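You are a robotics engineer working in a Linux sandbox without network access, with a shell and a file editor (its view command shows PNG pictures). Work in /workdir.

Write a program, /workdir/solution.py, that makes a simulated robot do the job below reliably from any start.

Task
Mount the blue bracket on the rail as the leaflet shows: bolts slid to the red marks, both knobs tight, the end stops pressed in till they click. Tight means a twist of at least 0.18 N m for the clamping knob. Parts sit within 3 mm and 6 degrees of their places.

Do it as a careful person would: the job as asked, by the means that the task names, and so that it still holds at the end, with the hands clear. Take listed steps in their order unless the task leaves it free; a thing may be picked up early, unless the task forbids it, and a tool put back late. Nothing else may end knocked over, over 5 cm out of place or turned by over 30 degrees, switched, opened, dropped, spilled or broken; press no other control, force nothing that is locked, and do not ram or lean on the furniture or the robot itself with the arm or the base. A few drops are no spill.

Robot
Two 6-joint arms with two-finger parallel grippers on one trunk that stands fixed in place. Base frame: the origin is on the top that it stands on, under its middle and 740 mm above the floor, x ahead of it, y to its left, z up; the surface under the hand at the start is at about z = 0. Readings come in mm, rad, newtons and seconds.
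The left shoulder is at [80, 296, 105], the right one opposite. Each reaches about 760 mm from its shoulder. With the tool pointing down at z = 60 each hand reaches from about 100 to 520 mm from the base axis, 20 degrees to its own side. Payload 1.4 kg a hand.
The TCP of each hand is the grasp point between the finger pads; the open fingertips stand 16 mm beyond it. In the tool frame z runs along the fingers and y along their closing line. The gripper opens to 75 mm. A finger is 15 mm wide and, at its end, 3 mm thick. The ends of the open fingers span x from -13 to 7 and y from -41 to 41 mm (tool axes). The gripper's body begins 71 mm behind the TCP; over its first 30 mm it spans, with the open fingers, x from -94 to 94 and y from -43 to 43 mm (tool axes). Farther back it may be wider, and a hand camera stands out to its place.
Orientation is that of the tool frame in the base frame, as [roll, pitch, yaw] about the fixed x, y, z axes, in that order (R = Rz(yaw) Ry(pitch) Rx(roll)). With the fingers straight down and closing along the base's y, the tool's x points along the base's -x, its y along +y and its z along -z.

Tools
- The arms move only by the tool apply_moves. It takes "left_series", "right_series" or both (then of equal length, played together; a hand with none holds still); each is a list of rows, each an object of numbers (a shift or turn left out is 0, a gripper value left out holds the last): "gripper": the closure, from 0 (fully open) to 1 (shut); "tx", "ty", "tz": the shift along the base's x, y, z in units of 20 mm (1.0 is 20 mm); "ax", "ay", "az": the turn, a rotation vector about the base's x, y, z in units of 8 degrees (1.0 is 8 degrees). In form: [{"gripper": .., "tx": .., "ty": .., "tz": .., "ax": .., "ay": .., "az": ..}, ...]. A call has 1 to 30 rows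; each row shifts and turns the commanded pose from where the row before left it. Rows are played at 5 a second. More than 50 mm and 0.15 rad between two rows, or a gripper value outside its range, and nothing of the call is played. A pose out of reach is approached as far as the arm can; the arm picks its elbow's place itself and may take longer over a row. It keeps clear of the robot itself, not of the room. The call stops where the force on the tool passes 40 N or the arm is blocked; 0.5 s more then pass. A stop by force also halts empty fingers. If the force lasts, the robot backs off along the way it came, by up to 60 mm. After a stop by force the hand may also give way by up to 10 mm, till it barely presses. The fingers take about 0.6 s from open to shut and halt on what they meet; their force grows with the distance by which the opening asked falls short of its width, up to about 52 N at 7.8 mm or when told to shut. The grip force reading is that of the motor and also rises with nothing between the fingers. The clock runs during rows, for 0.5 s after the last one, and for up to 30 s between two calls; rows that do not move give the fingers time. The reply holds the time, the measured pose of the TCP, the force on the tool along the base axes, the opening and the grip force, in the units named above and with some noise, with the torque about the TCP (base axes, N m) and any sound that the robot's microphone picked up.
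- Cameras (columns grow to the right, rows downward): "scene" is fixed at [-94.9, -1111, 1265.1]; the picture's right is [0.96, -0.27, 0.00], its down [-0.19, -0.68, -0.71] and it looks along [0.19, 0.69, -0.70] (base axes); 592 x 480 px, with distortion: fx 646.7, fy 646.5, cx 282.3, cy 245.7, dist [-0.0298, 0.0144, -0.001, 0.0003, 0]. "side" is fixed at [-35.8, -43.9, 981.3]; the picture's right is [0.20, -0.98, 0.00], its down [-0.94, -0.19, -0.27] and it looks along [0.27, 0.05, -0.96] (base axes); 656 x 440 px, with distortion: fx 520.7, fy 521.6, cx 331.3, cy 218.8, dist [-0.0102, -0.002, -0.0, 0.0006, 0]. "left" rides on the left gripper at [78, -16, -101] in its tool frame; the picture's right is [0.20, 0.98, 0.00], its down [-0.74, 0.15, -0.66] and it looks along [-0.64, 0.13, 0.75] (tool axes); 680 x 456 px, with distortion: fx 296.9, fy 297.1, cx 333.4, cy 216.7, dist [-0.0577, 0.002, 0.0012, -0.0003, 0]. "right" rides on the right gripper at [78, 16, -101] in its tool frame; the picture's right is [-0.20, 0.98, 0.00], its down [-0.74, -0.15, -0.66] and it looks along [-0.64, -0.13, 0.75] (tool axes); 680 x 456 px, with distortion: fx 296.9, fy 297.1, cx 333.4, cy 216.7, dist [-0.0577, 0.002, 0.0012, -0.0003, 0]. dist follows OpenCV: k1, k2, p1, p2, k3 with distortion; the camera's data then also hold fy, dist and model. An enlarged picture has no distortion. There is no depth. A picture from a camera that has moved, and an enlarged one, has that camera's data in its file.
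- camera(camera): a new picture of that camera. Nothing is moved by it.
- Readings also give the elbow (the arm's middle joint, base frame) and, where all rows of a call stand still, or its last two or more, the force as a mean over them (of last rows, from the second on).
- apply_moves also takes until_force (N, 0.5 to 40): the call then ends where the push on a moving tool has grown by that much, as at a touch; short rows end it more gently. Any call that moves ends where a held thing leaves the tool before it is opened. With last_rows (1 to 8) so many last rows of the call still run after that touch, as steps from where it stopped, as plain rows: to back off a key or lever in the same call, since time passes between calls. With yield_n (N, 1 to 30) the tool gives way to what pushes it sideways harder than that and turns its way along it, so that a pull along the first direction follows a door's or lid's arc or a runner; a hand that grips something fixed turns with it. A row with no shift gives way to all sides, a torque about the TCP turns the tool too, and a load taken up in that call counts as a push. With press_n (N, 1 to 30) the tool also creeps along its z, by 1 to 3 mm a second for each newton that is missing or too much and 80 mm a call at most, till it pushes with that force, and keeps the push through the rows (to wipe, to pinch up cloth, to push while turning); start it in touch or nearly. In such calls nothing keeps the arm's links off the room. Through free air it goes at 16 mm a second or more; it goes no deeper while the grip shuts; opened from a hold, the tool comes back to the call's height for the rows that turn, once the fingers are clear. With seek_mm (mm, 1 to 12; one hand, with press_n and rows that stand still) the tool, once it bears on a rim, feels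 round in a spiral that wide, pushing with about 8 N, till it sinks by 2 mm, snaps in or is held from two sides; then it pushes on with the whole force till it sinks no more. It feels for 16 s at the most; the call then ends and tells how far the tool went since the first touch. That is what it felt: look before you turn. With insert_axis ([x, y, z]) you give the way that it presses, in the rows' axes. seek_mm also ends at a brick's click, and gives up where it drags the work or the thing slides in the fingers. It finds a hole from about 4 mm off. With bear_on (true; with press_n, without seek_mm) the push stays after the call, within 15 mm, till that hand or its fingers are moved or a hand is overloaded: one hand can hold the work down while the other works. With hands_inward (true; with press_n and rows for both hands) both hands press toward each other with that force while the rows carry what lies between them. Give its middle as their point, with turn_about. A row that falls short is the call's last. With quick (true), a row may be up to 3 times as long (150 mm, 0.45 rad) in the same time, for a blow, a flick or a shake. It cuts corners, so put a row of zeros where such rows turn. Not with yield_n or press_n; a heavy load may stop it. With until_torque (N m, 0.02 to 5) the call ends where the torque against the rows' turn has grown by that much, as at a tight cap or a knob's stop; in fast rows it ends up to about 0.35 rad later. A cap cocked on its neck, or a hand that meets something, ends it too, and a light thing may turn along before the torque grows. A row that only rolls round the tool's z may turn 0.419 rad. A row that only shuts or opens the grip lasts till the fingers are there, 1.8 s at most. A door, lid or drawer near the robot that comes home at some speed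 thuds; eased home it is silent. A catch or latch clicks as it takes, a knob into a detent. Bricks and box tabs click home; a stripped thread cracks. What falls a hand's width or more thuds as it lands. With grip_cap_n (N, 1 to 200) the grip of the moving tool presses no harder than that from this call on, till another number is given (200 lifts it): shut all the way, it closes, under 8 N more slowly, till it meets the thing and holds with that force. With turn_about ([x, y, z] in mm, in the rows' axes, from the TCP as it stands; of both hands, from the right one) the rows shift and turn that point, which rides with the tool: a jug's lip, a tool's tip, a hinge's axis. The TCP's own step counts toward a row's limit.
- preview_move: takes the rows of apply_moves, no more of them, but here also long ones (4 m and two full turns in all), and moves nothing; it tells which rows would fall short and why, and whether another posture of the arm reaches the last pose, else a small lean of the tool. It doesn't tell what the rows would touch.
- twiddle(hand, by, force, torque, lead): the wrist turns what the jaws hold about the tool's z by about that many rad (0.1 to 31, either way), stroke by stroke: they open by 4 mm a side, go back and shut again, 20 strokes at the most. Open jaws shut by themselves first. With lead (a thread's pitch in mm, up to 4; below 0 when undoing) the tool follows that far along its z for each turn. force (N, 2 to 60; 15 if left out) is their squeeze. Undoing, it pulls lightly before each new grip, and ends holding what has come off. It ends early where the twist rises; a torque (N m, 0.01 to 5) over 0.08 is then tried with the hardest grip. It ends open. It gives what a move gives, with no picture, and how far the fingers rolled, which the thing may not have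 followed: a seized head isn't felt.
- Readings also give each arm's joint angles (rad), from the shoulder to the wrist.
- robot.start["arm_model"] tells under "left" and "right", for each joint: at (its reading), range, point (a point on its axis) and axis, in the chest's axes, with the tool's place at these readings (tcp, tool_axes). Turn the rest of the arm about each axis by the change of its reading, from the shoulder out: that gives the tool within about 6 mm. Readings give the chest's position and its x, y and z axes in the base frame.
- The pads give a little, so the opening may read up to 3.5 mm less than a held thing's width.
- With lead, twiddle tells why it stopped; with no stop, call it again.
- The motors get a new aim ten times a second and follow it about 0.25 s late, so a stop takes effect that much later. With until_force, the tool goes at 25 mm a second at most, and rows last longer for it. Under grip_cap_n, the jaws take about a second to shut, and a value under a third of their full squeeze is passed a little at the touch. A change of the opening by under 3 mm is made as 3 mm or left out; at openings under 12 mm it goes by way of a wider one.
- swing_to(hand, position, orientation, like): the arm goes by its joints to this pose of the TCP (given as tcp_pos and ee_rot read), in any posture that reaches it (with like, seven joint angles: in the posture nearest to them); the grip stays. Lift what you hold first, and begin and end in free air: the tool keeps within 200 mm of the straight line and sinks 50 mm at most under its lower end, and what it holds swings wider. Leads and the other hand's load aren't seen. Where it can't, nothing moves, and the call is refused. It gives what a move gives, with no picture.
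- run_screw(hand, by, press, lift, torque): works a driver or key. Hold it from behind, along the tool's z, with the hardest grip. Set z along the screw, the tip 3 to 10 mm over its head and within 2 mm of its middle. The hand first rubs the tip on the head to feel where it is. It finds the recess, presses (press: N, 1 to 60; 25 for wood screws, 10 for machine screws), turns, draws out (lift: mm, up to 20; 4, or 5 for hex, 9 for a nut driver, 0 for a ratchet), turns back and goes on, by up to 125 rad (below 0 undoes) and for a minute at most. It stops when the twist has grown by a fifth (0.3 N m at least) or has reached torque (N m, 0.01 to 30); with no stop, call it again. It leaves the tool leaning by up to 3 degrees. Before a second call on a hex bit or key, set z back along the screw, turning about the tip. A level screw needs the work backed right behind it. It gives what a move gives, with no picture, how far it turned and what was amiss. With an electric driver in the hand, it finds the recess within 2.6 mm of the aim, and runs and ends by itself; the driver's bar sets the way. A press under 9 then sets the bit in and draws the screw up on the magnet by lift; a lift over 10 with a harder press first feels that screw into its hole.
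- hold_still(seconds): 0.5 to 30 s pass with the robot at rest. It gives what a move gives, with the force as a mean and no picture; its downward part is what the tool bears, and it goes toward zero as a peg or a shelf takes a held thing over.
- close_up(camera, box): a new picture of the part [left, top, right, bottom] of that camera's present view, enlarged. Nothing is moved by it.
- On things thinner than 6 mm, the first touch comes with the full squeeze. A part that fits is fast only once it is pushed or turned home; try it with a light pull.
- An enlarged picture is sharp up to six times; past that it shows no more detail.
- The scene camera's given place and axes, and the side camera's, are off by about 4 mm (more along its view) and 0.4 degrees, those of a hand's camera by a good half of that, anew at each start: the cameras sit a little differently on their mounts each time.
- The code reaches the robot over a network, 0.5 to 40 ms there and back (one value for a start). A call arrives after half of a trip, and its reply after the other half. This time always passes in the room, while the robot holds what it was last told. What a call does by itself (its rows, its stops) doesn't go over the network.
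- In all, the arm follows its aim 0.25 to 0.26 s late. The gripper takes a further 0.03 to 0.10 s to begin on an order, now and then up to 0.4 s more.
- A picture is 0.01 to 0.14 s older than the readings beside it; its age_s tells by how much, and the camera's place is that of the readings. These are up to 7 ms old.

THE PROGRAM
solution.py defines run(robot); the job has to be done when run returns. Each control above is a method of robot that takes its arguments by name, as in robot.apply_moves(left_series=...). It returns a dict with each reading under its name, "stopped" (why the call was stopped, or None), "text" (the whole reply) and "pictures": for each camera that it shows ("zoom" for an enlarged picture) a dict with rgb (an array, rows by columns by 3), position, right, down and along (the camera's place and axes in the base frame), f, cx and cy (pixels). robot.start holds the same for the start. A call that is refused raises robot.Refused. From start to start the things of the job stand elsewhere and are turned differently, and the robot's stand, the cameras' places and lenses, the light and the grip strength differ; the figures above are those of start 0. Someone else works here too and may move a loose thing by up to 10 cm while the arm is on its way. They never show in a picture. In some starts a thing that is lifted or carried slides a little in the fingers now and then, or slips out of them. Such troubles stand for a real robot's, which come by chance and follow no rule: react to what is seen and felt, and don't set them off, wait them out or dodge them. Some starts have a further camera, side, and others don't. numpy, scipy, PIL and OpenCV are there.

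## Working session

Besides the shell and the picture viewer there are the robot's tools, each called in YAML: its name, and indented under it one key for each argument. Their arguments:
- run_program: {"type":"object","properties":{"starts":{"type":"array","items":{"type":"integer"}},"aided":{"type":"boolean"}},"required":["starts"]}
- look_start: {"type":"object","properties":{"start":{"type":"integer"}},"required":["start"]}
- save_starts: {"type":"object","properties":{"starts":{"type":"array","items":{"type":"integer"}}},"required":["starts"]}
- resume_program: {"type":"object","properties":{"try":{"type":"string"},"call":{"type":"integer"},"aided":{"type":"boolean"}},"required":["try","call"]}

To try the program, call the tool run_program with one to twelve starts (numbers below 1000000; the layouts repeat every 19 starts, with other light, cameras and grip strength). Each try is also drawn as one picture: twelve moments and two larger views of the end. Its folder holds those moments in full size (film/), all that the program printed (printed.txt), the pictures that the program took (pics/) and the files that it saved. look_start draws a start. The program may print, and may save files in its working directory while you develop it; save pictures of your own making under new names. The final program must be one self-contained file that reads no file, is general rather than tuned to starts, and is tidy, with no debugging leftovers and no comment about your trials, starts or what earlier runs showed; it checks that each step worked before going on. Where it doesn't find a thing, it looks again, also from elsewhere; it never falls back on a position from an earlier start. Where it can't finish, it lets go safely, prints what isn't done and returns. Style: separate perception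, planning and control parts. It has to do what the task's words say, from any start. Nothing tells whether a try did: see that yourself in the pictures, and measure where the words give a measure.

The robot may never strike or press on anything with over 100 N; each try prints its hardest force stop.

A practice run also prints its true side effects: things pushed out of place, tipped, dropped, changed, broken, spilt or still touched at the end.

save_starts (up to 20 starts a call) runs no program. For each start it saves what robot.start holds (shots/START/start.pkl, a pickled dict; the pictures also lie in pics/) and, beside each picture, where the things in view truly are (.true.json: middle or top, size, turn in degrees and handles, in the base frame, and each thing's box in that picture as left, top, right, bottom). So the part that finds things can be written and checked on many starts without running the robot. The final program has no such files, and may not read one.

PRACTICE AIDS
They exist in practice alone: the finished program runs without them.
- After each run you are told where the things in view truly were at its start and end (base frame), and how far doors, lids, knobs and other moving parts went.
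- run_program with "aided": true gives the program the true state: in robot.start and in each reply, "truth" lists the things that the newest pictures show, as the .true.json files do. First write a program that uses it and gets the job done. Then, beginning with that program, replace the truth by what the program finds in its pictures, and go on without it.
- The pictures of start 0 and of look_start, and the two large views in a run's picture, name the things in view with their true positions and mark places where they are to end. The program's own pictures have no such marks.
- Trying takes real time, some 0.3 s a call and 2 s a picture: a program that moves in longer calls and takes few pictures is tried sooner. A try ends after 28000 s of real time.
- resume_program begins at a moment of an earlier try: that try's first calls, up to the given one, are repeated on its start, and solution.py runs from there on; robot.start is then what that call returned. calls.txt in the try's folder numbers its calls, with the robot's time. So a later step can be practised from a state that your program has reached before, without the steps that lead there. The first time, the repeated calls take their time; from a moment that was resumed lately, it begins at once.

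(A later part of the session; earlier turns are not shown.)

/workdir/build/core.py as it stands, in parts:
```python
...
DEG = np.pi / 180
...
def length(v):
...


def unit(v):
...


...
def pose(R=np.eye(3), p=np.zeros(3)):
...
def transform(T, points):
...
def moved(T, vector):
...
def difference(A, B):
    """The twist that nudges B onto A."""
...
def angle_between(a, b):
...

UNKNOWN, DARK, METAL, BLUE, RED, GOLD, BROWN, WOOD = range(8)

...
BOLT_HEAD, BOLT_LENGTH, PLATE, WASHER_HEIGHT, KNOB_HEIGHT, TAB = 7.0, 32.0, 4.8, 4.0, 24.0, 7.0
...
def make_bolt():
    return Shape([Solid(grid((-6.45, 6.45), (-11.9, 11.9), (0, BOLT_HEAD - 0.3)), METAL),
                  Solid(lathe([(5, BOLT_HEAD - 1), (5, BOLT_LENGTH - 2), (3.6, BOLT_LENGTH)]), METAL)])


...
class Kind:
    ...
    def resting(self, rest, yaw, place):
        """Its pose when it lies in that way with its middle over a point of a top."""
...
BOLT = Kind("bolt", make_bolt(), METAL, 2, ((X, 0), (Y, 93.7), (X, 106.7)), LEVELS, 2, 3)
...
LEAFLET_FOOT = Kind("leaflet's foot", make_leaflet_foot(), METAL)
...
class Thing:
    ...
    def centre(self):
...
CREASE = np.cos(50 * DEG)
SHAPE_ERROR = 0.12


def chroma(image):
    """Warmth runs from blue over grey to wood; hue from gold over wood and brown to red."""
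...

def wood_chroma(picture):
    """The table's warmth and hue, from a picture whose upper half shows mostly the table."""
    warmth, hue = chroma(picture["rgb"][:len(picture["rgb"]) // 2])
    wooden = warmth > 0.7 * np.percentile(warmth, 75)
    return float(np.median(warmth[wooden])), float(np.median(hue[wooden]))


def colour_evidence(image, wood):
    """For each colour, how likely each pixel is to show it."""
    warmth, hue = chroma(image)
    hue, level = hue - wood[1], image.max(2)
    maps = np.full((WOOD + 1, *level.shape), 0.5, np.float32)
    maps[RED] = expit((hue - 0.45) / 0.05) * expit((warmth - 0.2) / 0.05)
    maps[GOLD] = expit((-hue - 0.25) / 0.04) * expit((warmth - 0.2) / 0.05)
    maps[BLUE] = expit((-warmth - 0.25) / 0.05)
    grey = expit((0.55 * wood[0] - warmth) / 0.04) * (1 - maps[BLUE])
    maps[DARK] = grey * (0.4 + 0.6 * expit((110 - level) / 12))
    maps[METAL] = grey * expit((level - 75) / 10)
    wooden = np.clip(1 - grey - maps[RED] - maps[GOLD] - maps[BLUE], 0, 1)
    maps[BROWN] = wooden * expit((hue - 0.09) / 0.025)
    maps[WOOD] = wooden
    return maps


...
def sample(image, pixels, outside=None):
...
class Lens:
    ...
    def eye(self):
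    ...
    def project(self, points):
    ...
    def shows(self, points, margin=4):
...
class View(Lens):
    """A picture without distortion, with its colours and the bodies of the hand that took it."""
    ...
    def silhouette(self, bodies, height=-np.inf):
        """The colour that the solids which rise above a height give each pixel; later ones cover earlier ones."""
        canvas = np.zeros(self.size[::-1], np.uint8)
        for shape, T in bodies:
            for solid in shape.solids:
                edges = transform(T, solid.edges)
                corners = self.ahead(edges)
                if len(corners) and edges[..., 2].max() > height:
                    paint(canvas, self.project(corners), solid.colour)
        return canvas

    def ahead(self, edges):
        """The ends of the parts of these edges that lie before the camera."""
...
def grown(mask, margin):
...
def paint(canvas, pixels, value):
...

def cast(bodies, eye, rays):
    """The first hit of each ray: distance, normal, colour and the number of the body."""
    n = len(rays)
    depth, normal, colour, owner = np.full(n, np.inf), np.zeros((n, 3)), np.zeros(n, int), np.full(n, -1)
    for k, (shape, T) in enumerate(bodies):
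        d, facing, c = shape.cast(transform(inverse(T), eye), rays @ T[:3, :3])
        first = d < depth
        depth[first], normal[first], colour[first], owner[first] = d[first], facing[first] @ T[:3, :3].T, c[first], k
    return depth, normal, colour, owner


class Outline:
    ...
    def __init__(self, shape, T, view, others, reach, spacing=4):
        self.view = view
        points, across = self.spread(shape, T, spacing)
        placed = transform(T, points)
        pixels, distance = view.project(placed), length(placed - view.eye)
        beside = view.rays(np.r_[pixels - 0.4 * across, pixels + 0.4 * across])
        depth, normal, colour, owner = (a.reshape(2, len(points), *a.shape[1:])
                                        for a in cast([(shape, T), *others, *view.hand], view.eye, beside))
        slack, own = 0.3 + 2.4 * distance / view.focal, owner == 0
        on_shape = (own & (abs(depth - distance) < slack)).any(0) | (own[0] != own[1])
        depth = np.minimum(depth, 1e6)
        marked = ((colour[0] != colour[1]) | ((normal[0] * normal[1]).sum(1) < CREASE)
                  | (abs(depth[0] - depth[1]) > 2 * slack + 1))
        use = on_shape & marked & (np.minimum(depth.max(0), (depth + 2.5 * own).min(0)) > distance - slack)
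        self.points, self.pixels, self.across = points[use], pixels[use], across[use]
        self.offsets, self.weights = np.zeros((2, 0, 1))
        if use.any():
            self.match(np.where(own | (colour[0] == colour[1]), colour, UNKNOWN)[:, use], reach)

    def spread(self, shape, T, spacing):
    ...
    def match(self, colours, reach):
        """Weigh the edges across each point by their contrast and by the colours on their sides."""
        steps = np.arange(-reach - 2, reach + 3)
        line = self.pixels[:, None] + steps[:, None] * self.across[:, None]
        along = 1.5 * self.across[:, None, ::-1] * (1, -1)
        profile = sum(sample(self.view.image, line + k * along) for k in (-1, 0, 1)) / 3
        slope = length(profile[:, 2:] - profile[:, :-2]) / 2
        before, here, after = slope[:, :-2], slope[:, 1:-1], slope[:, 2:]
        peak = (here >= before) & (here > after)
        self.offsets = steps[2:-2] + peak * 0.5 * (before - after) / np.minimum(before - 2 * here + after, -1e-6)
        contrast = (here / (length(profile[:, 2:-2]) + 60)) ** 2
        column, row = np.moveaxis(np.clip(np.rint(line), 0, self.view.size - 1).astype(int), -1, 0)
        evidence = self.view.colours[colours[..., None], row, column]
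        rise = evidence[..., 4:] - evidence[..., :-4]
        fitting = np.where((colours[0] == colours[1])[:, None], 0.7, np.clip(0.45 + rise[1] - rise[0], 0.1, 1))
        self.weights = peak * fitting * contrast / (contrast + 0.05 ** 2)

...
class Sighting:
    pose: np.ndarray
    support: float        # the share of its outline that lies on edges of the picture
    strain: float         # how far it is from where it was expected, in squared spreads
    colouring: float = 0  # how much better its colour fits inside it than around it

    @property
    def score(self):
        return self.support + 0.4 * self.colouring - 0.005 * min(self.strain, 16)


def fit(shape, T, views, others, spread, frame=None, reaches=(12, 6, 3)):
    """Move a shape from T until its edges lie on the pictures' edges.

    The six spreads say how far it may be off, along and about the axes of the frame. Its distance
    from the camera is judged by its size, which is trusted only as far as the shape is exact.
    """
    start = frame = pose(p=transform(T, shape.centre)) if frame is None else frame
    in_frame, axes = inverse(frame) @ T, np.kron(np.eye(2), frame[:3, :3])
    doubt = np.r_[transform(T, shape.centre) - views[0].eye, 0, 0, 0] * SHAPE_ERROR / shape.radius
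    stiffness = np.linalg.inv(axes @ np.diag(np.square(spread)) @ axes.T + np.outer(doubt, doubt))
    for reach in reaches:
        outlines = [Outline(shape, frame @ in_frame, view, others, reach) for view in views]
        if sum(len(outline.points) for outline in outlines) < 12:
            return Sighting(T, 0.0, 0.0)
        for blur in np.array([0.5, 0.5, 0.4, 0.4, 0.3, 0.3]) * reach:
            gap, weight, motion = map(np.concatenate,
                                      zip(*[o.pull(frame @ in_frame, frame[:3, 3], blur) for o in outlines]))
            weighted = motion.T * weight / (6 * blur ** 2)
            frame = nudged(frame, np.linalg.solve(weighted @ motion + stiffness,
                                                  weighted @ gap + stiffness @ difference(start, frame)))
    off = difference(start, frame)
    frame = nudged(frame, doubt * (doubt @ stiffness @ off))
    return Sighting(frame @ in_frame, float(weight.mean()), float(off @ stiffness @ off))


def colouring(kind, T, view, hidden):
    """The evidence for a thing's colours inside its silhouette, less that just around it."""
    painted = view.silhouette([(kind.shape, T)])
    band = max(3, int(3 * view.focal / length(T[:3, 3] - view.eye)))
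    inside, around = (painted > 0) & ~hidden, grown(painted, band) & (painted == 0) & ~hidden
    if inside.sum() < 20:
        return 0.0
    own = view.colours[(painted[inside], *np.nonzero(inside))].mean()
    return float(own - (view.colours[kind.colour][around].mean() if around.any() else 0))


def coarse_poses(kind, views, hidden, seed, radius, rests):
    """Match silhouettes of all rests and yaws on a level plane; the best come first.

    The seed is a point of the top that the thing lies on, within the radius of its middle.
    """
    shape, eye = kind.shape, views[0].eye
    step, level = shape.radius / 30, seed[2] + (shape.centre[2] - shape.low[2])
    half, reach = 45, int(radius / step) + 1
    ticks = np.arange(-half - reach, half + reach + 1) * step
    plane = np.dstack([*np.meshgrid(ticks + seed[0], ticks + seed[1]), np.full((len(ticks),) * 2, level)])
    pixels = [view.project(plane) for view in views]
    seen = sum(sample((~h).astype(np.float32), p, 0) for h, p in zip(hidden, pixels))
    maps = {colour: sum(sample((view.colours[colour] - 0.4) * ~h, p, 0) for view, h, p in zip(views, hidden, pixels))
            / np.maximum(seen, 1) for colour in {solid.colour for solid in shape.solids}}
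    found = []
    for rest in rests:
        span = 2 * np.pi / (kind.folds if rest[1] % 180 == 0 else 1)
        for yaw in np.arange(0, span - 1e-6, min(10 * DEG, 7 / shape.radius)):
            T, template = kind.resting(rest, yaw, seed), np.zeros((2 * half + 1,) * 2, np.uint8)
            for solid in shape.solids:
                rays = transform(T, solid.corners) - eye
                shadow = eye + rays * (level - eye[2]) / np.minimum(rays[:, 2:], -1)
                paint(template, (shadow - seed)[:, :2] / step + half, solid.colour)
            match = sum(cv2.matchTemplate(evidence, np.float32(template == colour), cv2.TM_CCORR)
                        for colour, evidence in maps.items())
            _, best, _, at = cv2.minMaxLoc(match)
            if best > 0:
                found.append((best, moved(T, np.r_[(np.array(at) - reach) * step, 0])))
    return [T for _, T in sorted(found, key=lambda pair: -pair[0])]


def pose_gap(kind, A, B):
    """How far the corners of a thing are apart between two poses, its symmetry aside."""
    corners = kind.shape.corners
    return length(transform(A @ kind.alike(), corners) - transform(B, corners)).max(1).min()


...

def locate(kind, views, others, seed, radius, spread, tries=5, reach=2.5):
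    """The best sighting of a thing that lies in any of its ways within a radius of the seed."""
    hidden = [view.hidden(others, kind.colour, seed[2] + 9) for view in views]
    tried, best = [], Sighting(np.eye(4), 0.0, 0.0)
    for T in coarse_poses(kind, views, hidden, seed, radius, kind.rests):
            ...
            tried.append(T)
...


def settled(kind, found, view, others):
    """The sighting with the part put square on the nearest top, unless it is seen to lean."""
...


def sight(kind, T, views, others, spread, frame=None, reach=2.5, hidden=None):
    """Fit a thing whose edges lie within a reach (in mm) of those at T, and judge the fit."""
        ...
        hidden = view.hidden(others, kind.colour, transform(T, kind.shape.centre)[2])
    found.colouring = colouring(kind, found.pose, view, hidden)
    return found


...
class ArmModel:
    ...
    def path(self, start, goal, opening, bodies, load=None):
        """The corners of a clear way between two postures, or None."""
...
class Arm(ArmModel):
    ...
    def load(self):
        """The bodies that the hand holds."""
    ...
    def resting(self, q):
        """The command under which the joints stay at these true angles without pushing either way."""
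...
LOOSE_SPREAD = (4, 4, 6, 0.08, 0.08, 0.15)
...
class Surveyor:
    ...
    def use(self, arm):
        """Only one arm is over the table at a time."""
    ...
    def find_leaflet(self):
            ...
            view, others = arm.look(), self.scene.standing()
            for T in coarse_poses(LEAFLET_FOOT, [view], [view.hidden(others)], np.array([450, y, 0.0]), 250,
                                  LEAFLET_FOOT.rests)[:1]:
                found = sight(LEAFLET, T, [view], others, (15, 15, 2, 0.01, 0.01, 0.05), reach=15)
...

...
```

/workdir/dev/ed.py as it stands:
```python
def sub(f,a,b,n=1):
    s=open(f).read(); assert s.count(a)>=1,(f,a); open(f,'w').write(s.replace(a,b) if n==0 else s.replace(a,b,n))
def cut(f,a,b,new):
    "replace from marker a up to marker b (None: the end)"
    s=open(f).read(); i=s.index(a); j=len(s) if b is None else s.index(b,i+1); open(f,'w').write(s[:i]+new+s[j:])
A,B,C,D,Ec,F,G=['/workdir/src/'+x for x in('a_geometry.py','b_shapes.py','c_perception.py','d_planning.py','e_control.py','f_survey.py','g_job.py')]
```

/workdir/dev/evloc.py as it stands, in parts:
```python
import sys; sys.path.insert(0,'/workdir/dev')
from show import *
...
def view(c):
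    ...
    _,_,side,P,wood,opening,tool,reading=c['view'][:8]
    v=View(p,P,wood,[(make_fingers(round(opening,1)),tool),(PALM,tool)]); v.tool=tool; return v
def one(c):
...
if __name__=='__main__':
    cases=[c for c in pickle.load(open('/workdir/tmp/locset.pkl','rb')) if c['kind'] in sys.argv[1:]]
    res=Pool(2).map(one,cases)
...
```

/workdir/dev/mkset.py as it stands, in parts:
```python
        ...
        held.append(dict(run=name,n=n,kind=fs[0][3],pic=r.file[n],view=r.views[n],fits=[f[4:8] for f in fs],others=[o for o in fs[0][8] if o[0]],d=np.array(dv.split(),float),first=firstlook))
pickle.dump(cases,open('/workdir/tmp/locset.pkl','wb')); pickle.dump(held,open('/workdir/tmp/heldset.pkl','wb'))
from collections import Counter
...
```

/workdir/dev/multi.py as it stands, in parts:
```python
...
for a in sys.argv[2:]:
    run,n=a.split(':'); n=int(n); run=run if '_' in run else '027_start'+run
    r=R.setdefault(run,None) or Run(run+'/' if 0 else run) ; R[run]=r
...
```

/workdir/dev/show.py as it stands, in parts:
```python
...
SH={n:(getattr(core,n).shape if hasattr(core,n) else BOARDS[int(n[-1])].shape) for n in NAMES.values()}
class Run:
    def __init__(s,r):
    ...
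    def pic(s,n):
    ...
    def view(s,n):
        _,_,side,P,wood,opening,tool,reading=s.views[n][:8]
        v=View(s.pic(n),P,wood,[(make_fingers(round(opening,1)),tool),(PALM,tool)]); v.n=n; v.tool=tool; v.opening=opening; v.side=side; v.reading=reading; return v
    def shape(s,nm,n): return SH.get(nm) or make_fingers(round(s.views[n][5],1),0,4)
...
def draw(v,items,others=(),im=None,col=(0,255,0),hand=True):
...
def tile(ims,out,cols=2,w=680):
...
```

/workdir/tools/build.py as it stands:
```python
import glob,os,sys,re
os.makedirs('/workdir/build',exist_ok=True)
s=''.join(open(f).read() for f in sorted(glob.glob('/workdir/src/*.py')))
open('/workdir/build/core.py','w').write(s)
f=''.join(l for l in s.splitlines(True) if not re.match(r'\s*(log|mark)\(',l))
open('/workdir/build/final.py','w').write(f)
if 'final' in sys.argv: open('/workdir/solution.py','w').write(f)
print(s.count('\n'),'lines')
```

```bash
cd /workdir && cat > tmp/e.py <<'EOF'
import sys; sys.path.insert(0,'/workdir/dev')
from show import *
from evloc import view
H=pickle.load(open('/workdir/tmp/heldset.pkl','rb'))
ims=[]
for a in sys.argv[1:]:
    st,n=a.split(':')
    h=[h for h in H if h['run']=='027_start'+st and h['n']==int(n)][0]
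    v=view(h); f=h['fits']; best=max(f[1:],key=lambda f:f[1]+0.4*f[2]-0.005*min(f[3],16))
    im=draw(v,[(BOLT.shape,f[0][0])]); im=draw(v,[(BOLT.shape,best[0])],im=im,col=(0,0,255))
    cv2.putText(im,a,(4,20),0,0.65,(0,255,255),2); ims.append(im)
tile(ims,'tmp/a.png',2,680)
EOF
python tmp/e.py 1:130 1:252 10:130 13:273 18:280 8:182
```

```text
(no output)
```

View /workdir/tmp/a.png

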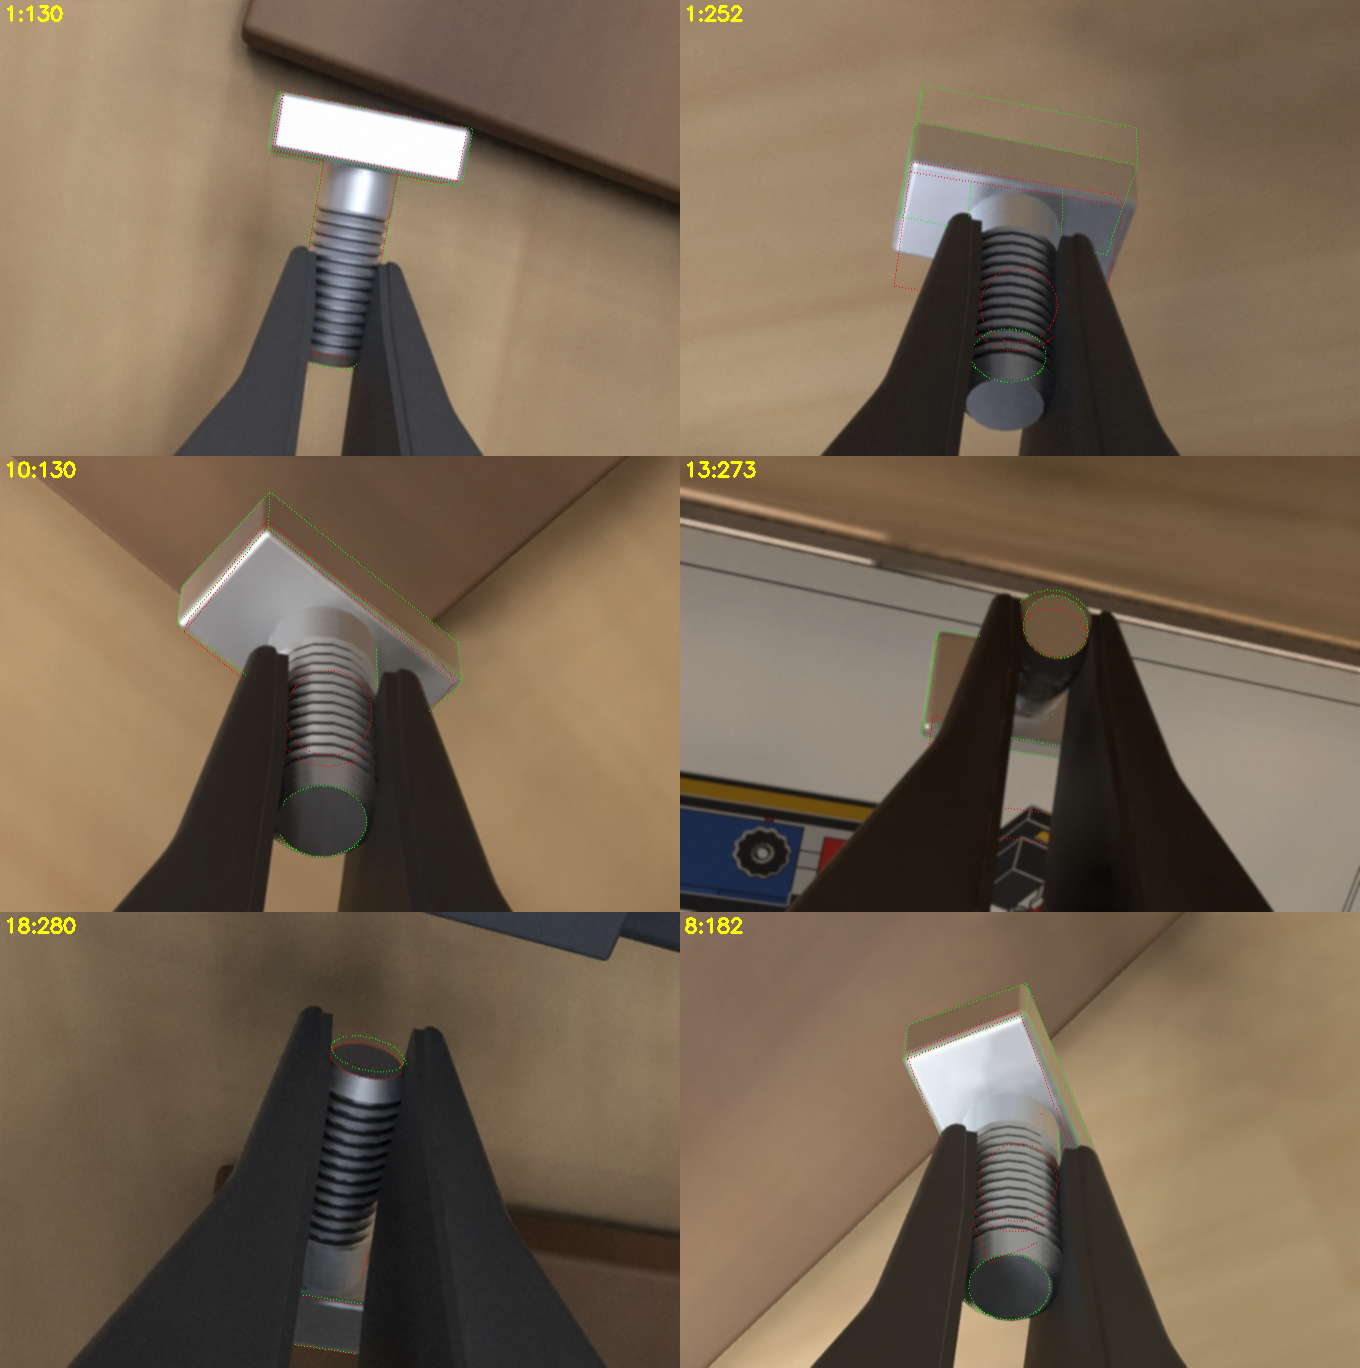

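```bash
cd /workdir && cp -r src tmp/src027 && cat > tmp/e1.py <<'EOF'
import sys; sys.path.insert(0,'/workdir/dev')
from ed import *
sub(B,"UNKNOWN, DARK, METAL, BLUE, RED, GOLD, BROWN, WOOD = range(8)","UNKNOWN, MIRROR, DARK, METAL, BLUE, RED, GOLD, BROWN, WOOD = range(9)")
sub(B,"(0, BOLT_HEAD - 0.3)), METAL)","(0, BOLT_HEAD - 0.3)), MIRROR)")
sub(C,'''        for shape, T in bodies:
            for solid in shape.solids:
                edges = transform(T, solid.edges)
                corners = self.ahead(edges)
                if len(corners) and edges[..., 2].max() > height:
                    paint(canvas, self.project(corners), solid.colour)
''','''        for shape, T in bodies:
            for edges, colour in facets(shape, T, self.eye):
                corners = self.ahead(edges)
                if len(corners) and edges[..., 2].max() > height:
                    paint(canvas, self.project(corners), colour)
''')
sub(C,'''def cast(bodies, eye, rays):''','''def looks_grey(normals, rays):
    """Polished steel looks grey only where it mirrors what is above the table."""
    slope = (rays * normals).sum(-1)
    return (slope < 0) & (rays[..., 2] > 2 * slope * normals[..., 2])


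def facets(shape, T, eye):
    """The edges and colour of each solid, and after a polished one those of its faces that look grey."""
    for solid in shape.solids:
        edges = transform(T, solid.edges)
        yield edges, solid.colour
        if solid.colour == MIRROR:
            for plane in solid.planes:
                face = edges[(abs(solid.edges @ plane[:3] + plane[3]) < 1e-6).all(1)]
                if looks_grey(T[:3, :3] @ plane[:3], unit(face.mean((0, 1)) - eye)):
                    yield face, METAL


def cast(bodies, eye, rays):''')
sub(C,'''c[first], k
    return depth''','''c[first], k
    colour[(colour == MIRROR) & looks_grey(normal, rays)] = METAL
    return depth''')
sub(C,'''        self.offsets, self.weights = np.zeros((2, 0, 1))
        if use.any():
            self.match(np.where(own | (colour[0] == colour[1]), colour, UNKNOWN)[:, use], reach)
''','''        colours = np.where(own | (colour[0] == colour[1]), colour, UNKNOWN)[:, use]
        self.plain = np.where((colours[0] == colours[1]) | (colours <= MIRROR).all(0), FAINT, 1)
        self.offsets, self.weights = np.zeros((2, 0, 1))
        if use.any():
            self.match(colours, reach)
''')
sub(C,"np.where((colours[0] == colours[1])[:, None], 0.7,","np.where(self.plain[:, None] < 1, 0.7,")
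sub(C,"float(weight.mean()), float(off","float(np.average(weight, weights=plain)), float(off")
sub(C,'''    off = difference(start, frame)
''','''    off, plain = difference(start, frame), np.concatenate([outline.plain for outline in outlines])
''')
sub(C,"SHAPE_ERROR = 0.12\n","SHAPE_ERROR = 0.12\nFAINT = float(__import__('os').environ.get('FAINT',0.4))   # how much an edge counts that parts no colours\n")
sub(C,"inside, around = (painted > 0) & ~hidden,","inside, around = (painted > MIRROR) & ~hidden,")
sub(C,"for colour in {solid.colour for solid in shape.solids}}","for colour in {solid.colour for solid in shape.solids} - {MIRROR}}")
sub(C,'''            for solid in shape.solids:
                rays = transform(T, solid.corners) - eye
                shadow = eye + rays * (level - eye[2]) / np.minimum(rays[:, 2:], -1)
                paint(template, (shadow - seed)[:, :2] / step + half, solid.colour)
''','''            for edges, colour in facets(shape, T, eye):
                rays = edges.reshape(-1, 3) - eye
                shadow = eye + rays * (level - eye[2]) / np.minimum(rays[:, 2:], -1)
                paint(template, (shadow - seed)[:, :2] / step + half, colour)
''')
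EOF
python tmp/e1.py && python tools/build.py && cat > dev/evshow.py <<'EOF'
"""evshow.py out KIND 6/10:123 ... : re-locates and draws"""
import sys; sys.path.insert(0,'/workdir/dev')
from evloc import *
cases=pickle.load(open('/workdir/tmp/locset.pkl','rb')); ims=[]
for a in sys.argv[3:]:
    c=[c for c in cases if c['kind']==sys.argv[2] and c['run'][2:].replace('_start','/')+':%d'%c['n']==a][0]
    v=view(c); kind=getattr(core,c['kind']); others=[(SH[a],T) for a,T in c['others']]
    seed=v.eye+c['ray']*(20-v.eye[2])/c['ray'][2]; seed[2]=np.mean(kind.heights)
    f=locate(kind,[v],others,seed,0.7*kind.shape.radius+8,LOOSE_SPREAD)
    im=draw(v,[(kind.shape,f.pose)],others)
    cv2.putText(im,a+' %.2f/%.2f t%.0f (%s)'%(f.support,f.colouring,angle_between(f.pose[:3,2],Z)/DEG,c['lab'] and c['lab'][1]),(4,20),0,0.75,(0,255,255),2); ims.append(im)
c=1 if len(ims)==1 else 2 if len(ims)<=6 else 3 if len(ims)<=12 else 4
tile(ims,sys.argv[1],c,[680,680,520,420][c-1])
EOF
time python dev/evloc.py BOLT KNOB STOP
```

```text
2282 lines
BOLT T 112 score pct [0.58, 0.72, 0.81, 1.0] 7/7:141=0.55(0.30) 7/18:259=0.55(0.32) 7/18:116=0.55(0.30) 7/7:563=0.55(0.34) 7/7:274=0.58(0.36)
BOLT H 1 score pct [0.58, 0.58, 0.58, 0.58] 7/7:163=0.58(0.22)
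BOLT F 345 score pct [0.0, 0.07, 0.24, 0.57] 7/13:74=0.82(0.55) 7/7:299=0.76(0.55) 7/7:277=0.76(0.76) 6/5:74=0.72(0.45) 6/3:82=0.69(0.44) 6/3:79=0.69(0.54)
KNOB T 92 score pct [0.52, 0.61, 0.67, 0.8] 7/8:436=0.35(0.17) 7/6:96=0.40(0.23) 6/3:182=0.41(0.18) 7/2:87=0.51(0.26) 6/3:202=0.52(0.33)
KNOB W 45 score pct [0.0, 0.29, 0.37, 0.52] 7/17:83=0.62(0.32) 7/2:80=0.54(0.29) 7/9:760=0.53(0.21) 7/12:529=0.52(0.29) 6/4:750=0.51(0.21) 7/9:786=0.51(0.20)
KNOB H 3 score pct [0.37, 0.38, 0.39, 0.49] 7/13:78=0.50(0.24) 6/3:91=0.39(0.30) 7/2:77=0.37(0.13)
KNOB F 77 score pct [0.0, 0.0, 0.06, 0.53] 7/6:164=0.94(0.67) 7/6:165=0.89(0.59) 7/6:144=0.72(0.55) 6/0:81=0.56(0.41) 6/3:192=0.52(0.34) 7/2:97=0.46(0.16)
STOP T 48 score pct [0.72, 1.04, 1.07, 1.13] 7/9:1287=0.31(0.18) 7/8:1361=0.68(0.42) 7/10:1412=0.70(0.38) 7/1:1304=0.78(0.43) 7/8:79=0.90(0.55)
STOP W 6 score pct [0.68, 0.74, 0.84, 1.1] 7/6:1134=1.18(0.80) 7/10:1421=0.88(0.58) 7/10:1424=0.85(0.55) 7/10:1418=0.84(0.55) 7/10:1415=0.70(0.48) 7/10:87=0.67(0.39)
STOP H 1 score pct [0.73, 0.73, 0.73, 0.73] 7/1:84=0.73(0.39)
real	1m52.809s
user	3m39.902s
sys	0m0.786s
```

```bash
cd /workdir && python dev/evshow.py tmp/a.png KNOB 7/8:436 7/6:96 6/3:182 7/2:87 7/17:83 7/2:80 7/9:760 7/12:529 6/4:750 7/9:786 7/13:78 6/3:202
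```

```text
(no output)
```

View /workdir/tmp/a.png

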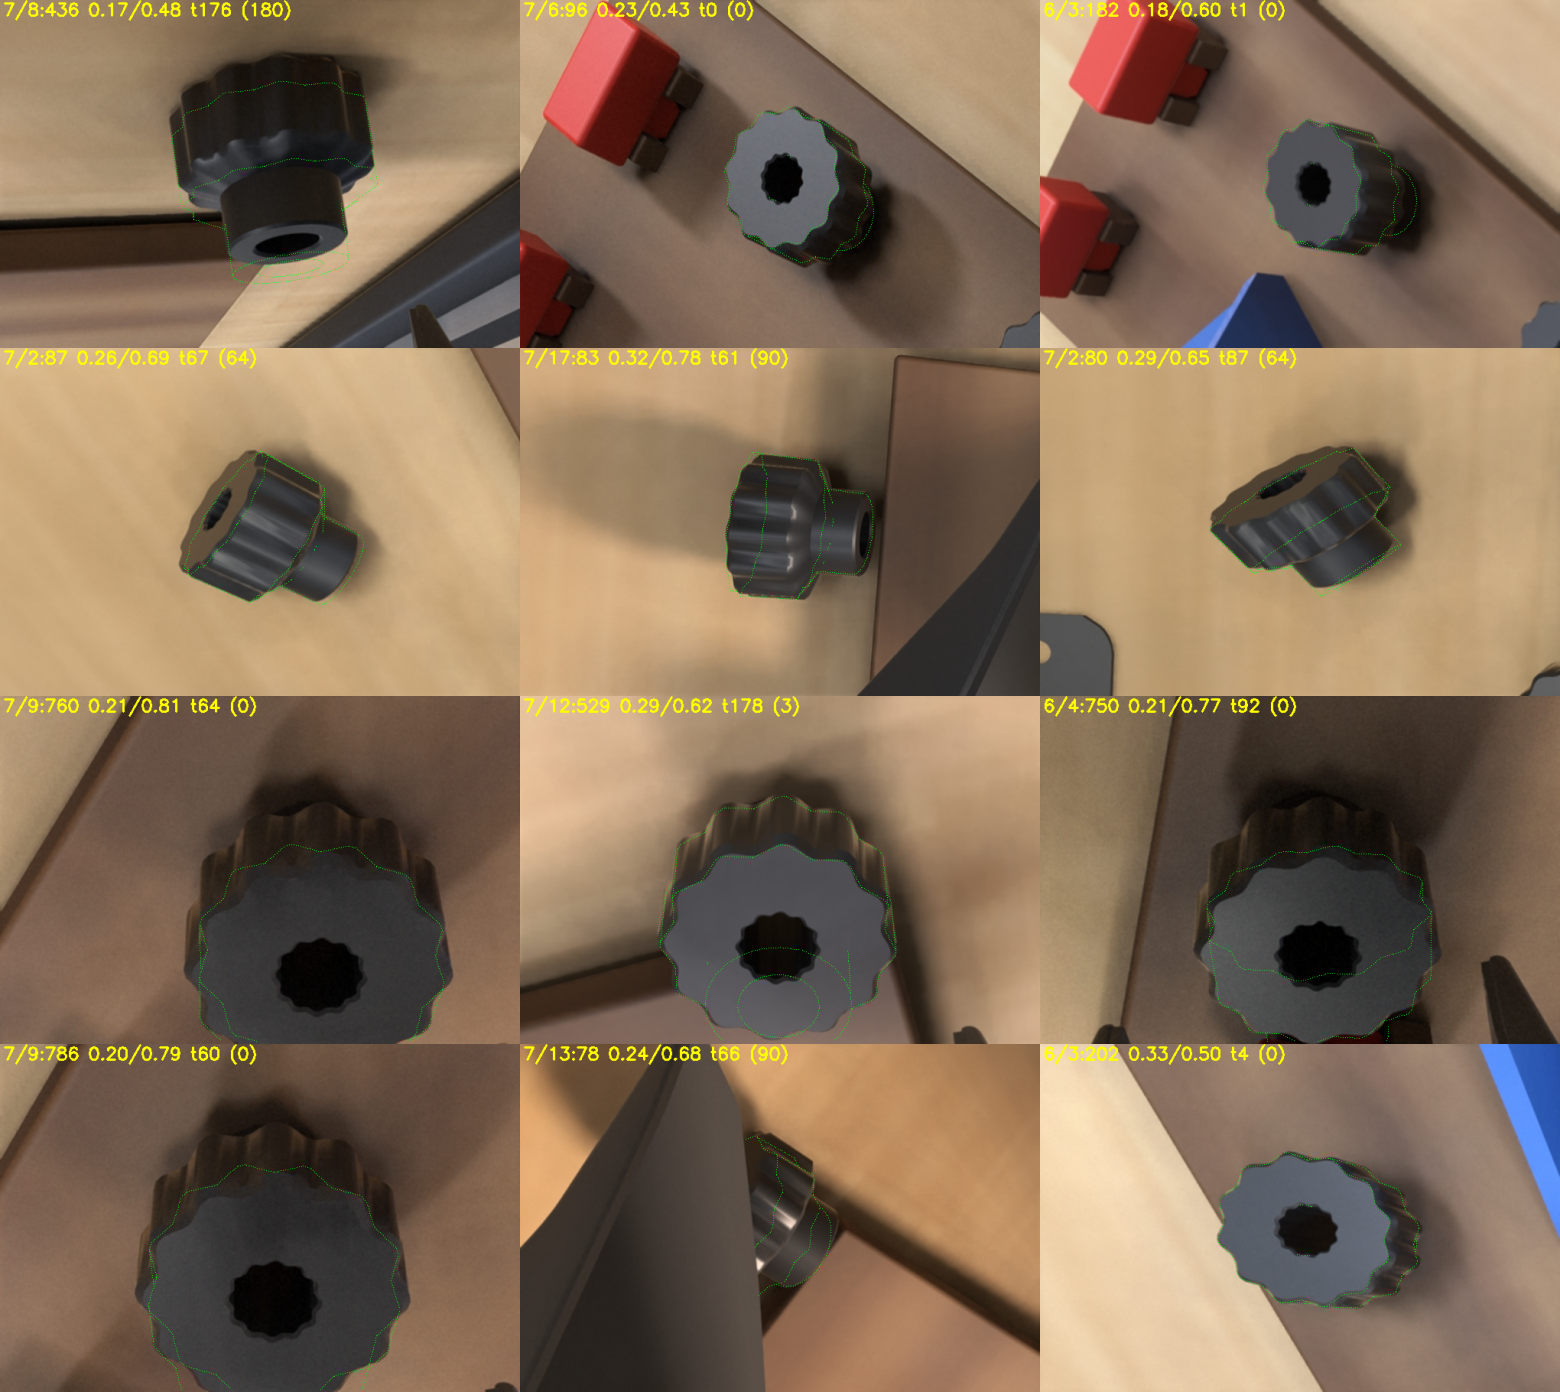

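```bash
cd /workdir && cat > tmp/e1.py <<'EOF'
import sys; sys.path.insert(0,'/workdir/dev')
from ed import *
cut(C,"def wood_chroma(picture):","def colour_evidence",'''def wood_chroma(picture):
    """The table's warmth, hue and brightness, from a picture whose upper half shows mostly the table."""
    image = picture["rgb"][:len(picture["rgb"]) // 2]
    warmth, hue = chroma(image)
    wooden = warmth > 0.7 * np.percentile(warmth, 75)
    return tuple(float(np.median(values[wooden])) for values in (warmth, hue, image.max(2)))


''')
sub(C,'''    maps[DARK] = grey * (0.4 + 0.6 * expit((110 - level) / 12))
''','''    maps[DARK] = grey * (0.4 + 0.6 * expit((110 - level) / 12))
''')
sub(C,'''    maps[BROWN] = wooden''','''    maps[DARK] += wooden * E('DK',0.6) * expit((E('DL',0.4) - level / wood[2]) / 0.05)   # black gloss mirrors the wood
    maps[BROWN] = wooden''')
sub(C,"FAINT = float(__import__('os').environ.get('FAINT',0.4))","E = lambda k, d: float(__import__('os').environ.get(k, d))\nFAINT = E('FAINT', 0.4)")
cut(C,"def locate(","def settled(",'''def locate(kind, views, others, seed, radius, spread, tries=3, reach=2.5):
    """The best sighting of a thing that lies in any of its ways within a radius of the seed."""
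    hidden = [view.hidden(others, kind.colour, seed[2] + 9) for view in views]
    ranked = [coarse_poses(kind, views, hidden, seed, radius, rest) for rest in kind.rests]
    top, best = max([match for poses in ranked for match, _ in poses], default=0), Sighting(np.eye(4), 0.0, 0.0)
    for poses in ranked:
        tried = []
        for match, T in poses:
            if not tried or len(tried) < tries and match > E('RM',0.7) * top and all(
                    pose_gap(kind, T, B) > kind.shape.radius / 12 for B in tried):
                tried.append(T)
                found = sight(kind, T, views, others, spread, reach=reach, hidden=hidden[0])
                found.support *= min(1, found.shown / 0.6)
                best = max(best, found, key=lambda s: s.score)
    return best


''')
cut(C,"def colouring(","def pose_gap(",'''def colouring(kind, T, view, hidden):
    """The evidence for a thing's colours inside its silhouette less that around it, and the share of it that shows."""
    painted = view.silhouette([(kind.shape, T)])
    band = max(3, int(3 * view.focal / length(T[:3, 3] - view.eye)))
    inside, around = (painted > MIRROR) & ~hidden, grown(painted, band) & (painted == 0) & ~hidden
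    if inside.sum() < 20:
        return 0.0, 0.0
    own = view.colours[(painted[inside], *np.nonzero(inside))].mean()
    beside = view.colours[kind.colour][around].mean() if around.any() else 0
    return float(own - beside), float(1 - hidden[painted > 0].mean())


def coarse_poses(kind, views, hidden, seed, radius, rest):
    """Match silhouettes of a thing in one rest and all yaws on a level plane: matches and poses, the best first.

    The seed is a point of the top that the thing lies on, within the radius of its middle.
    """
    shape, eye = kind.shape, views[0].eye
    step, level = shape.radius / 30, seed[2] + (shape.centre[2] - shape.low[2])
    half, reach = 45, int(radius / step) + 1
    ticks = np.arange(-half - reach, half + reach + 1) * step
    plane = np.dstack([*np.meshgrid(ticks + seed[0], ticks + seed[1]), np.full((len(ticks),) * 2, level)])
    pixels = [view.project(plane) for view in views]
    seen = sum(sample((~h).astype(np.float32), p, 0) for h, p in zip(hidden, pixels))
    maps = {colour: sum(sample((view.colours[colour] - 0.4) * ~h, p, 0) for view, h, p in zip(views, hidden, pixels))
            / np.maximum(seen, 1) for colour in {solid.colour for solid in shape.solids} - {MIRROR}}
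    found, span = [], 2 * np.pi / (kind.folds if rest[1] % 180 == 0 else 1)
    for yaw in np.arange(0, span - 1e-6, min(10 * DEG, 7 / shape.radius)):
        T, template = kind.resting(rest, yaw, seed), np.zeros((2 * half + 1,) * 2, np.uint8)
        for edges, colour in facets(shape, T, eye):
            rays = edges.reshape(-1, 3) - eye
            shadow = eye + rays * (level - eye[2]) / np.minimum(rays[:, 2:], -1)
            paint(template, (shadow - seed)[:, :2] / step + half, colour)
        match = sum(cv2.matchTemplate(evidence, np.float32(template == colour), cv2.TM_CCORR)
                    for colour, evidence in maps.items())
        _, best, _, at = cv2.minMaxLoc(match)
        if best > 0:
            found.append((best, moved(T, np.r_[(np.array(at) - reach) * step, 0])))
    return sorted(found, key=lambda pair: -pair[0])


''')
sub(C,"    found.colouring = colouring(","    found.colouring, found.shown = colouring(")
sub(C,"fits inside it than around it\n","fits inside it than around it\n    shown: float = 0      # the share of it that nothing hides\n")
sub(F,'''            for T in coarse_poses(LEAFLET_FOOT, [view], [view.hidden(others)], np.array([450, y, 0.0]), 250,
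                                  LEAFLET_FOOT.rests)[:1]:''','''            seed = np.array([450, y, 0.0])
            for _, T in coarse_poses(LEAFLET_FOOT, [view], [view.hidden(others)], seed, 250, (X, 0))[:1]:''')
# dev: wood with level
sub('/workdir/dev/show.py',"        v=View(s.pic(n),P,wood,","        if len(wood)<3: wood=woodof(s.d,side)\n        v=View(s.pic(n),P,wood,")
sub('/workdir/dev/show.py',"class Run:","@lru_cache(None)\ndef woodof(d,side): return wood_chroma(dict(rgb=cv2.imread(d+'/pics/000_%s.png'%side)[...,::-1]))\nclass Run:")
sub('/workdir/dev/evloc.py',"    v=View(p,P,wood,","    if len(wood)<3: wood=woodof('/workdir/runs/'+c['run'],side)\n    v=View(p,P,wood,")
EOF
python tmp/e1.py && python tools/build.py && ls runs/027_start1/pics | head -5 && python - <<'EOF'
import sys; sys.path.insert(0,'/workdir/dev')
from show import *
for d in sorted(glob.glob('/workdir/runs/02[67]*')): print(d[-10:],[np.round(woodof(d,s),2).tolist() for s in('left','right')])
EOF
time python dev/evloc.py KNOB
```

```text
2289 lines
000_left.json
000_left.png
000_right.json
000_right.png
000_scene.json
026_start0 [[0.47, -0.1, 156.0], [0.33, -0.11, 180.0]]
026_start3 [[0.38, -0.07, 162.0], [0.3, -0.08, 209.0]]
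026_start4 [[0.49, -0.13, 148.0], [0.44, -0.11, 157.0]]
026_start5 [[0.54, -0.04, 154.0], [0.45, -0.07, 222.0]]
027_start1 [[0.38, -0.06, 157.0], [0.42, -0.05, 160.0]]
27_start10 [[0.49, -0.09, 162.0], [0.37, -0.07, 206.0]]
27_start12 [[0.41, -0.07, 175.0], [0.41, -0.06, 206.0]]
27_start13 [[0.61, -0.11, 185.0], [0.59, -0.09, 236.0]]
27_start15 [[0.4, -0.08, 157.0], [0.4, -0.07, 235.0]]
27_start17 [[0.41, -0.1, 160.0], [0.44, -0.09, 208.0]]
27_start18 [[0.42, -0.09, 142.0], [0.45, -0.07, 198.0]]
027_start2 [[0.51, -0.15, 171.0], [0.42, -0.12, 196.0]]
027_start6 [[0.43, -0.1, 169.0], [0.33, -0.1, 157.0]]
027_start7 [[0.53, -0.06, 150.0], [0.44, -0.08, 192.0]]
027_start8 [[0.42, -0.1, 169.0], [0.35, -0.07, 195.0]]
027_start9 [[0.42, -0.1, 147.0], [0.47, -0.09, 164.0]]
KNOB T 126 score pct [0.5, 0.61, 0.69, 0.83] 6/3:75=0.24(0.16) 7/17:503=0.26(0.19) 7/13:924=0.30(0.18) 6/3:190=0.30(0.18) 7/17:477=0.40(0.30)
KNOB W 13 score pct [0.24, 0.31, 0.34, 0.5] 7/2:87=0.58(0.32) 7/2:96=0.45(0.20) 7/13:839=0.42(0.23) 7/13:787=0.40(0.21) 7/13:761=0.38(0.20) 7/17:77=0.38(0.17)
KNOB H 1 score pct [0.24, 0.24, 0.24, 0.24] 6/3:91=0.24(0.15)
KNOB F 77 score pct [0.0, 0.0, 0.05, 0.31] 6/3:157=0.37(0.15) 6/3:192=0.36(0.23) 7/6:165=0.34(0.04) 7/2:97=0.33(0.00) 7/6:164=0.31(0.03) 6/3:137=0.28(0.14)
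real	0m55.522s
user	1m46.387s
sys	0m0.233s
```

```bash
cd /workdir && for e in "DK=0.8" "DL=0.5" "FAINT=1" "RM=0.4"; do echo $e; env $e python dev/evloc.py KNOB | grep -v "KNOB H" | cut -c1-170; done;  python dev/evshow.py tmp/a.png KNOB 6/3:75 7/17:503 7/13:924 6/3:190 7/17:477 7/2:87 7/2:96 7/13:839 7/13:787 7/13:761 7/17:77 6/3:157
```

```text
DK=0.8
KNOB T 114 score pct [0.51, 0.62, 0.7, 0.84] 6/0:363=0.43(0.33) 7/17:477=0.45(0.34) 7/10:76=0.48(0.35) 6/3:83=0.50(0.39) 7/2:81=0.51(0.26)
KNOB W 21 score pct [0.24, 0.33, 0.36, 0.49] 7/2:87=0.59(0.33) 7/13:102=0.49(0.25) 7/17:694=0.49(0.26) 7/2:196=0.48(0.21) 7/13:914=0.44(0.21) 7/13:782=0.44(0.20)
KNOB F 77 score pct [0.0, 0.0, 0.07, 0.31] 6/3:157=0.37(0.15) 7/2:97=0.35(0.00) 7/6:165=0.34(0.04) 7/6:164=0.31(0.03) 6/3:192=0.30(0.16) 6/3:137=0.28(0.14)
DL=0.5
KNOB T 113 score pct [0.44, 0.59, 0.67, 0.82] 7/17:503=0.25(0.18) 7/13:924=0.29(0.18) 7/17:477=0.39(0.31) 6/0:363=0.40(0.31) 7/10:76=0.41(0.32)
KNOB W 21 score pct [0.22, 0.3, 0.37, 0.43] 7/17:573=0.44(0.27) 7/17:790=0.43(0.27) 7/17:524=0.43(0.26) 7/17:597=0.43(0.26) 7/17:622=0.43(0.26) 7/17:694=0.42(0.24)
KNOB F 77 score pct [0.0, 0.0, 0.08, 0.28] 6/3:157=0.37(0.15) 7/6:165=0.34(0.04) 7/2:97=0.33(0.00) 7/6:164=0.32(0.03) 6/3:137=0.28(0.14) 6/0:81=0.27(0.00)
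FAINT=1
KNOB T 127 score pct [0.38, 0.55, 0.63, 0.72] 7/17:503=0.25(0.17) 6/3:91=0.26(0.18) 7/13:766=0.26(0.15) 6/3:75=0.28(0.19) 7/13:924=0.28(0.17)
KNOB W 13 score pct [0.22, 0.3, 0.34, 0.66] 7/15:76=0.89(0.60) 7/2:87=0.51(0.24) 7/2:96=0.41(0.16) 7/13:787=0.37(0.19) 7/13:839=0.37(0.18) 7/17:77=0.37(0.16)
KNOB F 77 score pct [0.0, 0.0, 0.05, 0.31] 6/3:192=0.37(0.23) 7/2:97=0.35(0.00) 6/3:157=0.34(0.12) 7/6:165=0.33(0.03) 7/6:164=0.31(0.02) 6/0:81=0.25(0.00)
RM=0.4
KNOB T 126 score pct [0.5, 0.61, 0.69, 0.83] 6/3:75=0.24(0.16) 7/17:503=0.26(0.19) 7/13:924=0.30(0.18) 6/3:190=0.30(0.18) 7/17:477=0.40(0.30)
KNOB W 13 score pct [0.24, 0.31, 0.34, 0.5] 7/2:87=0.58(0.32) 7/2:96=0.45(0.20) 7/13:839=0.42(0.23) 7/13:787=0.40(0.21) 7/13:761=0.38(0.20) 7/17:77=0.38(0.17)
KNOB F 77 score pct [0.0, 0.0, 0.05, 0.32] 6/3:157=0.37(0.15) 6/3:192=0.36(0.23) 7/6:165=0.34(0.04) 7/2:97=0.34(0.00) 7/6:164=0.31(0.03) 6/3:137=0.28(0.14)
```

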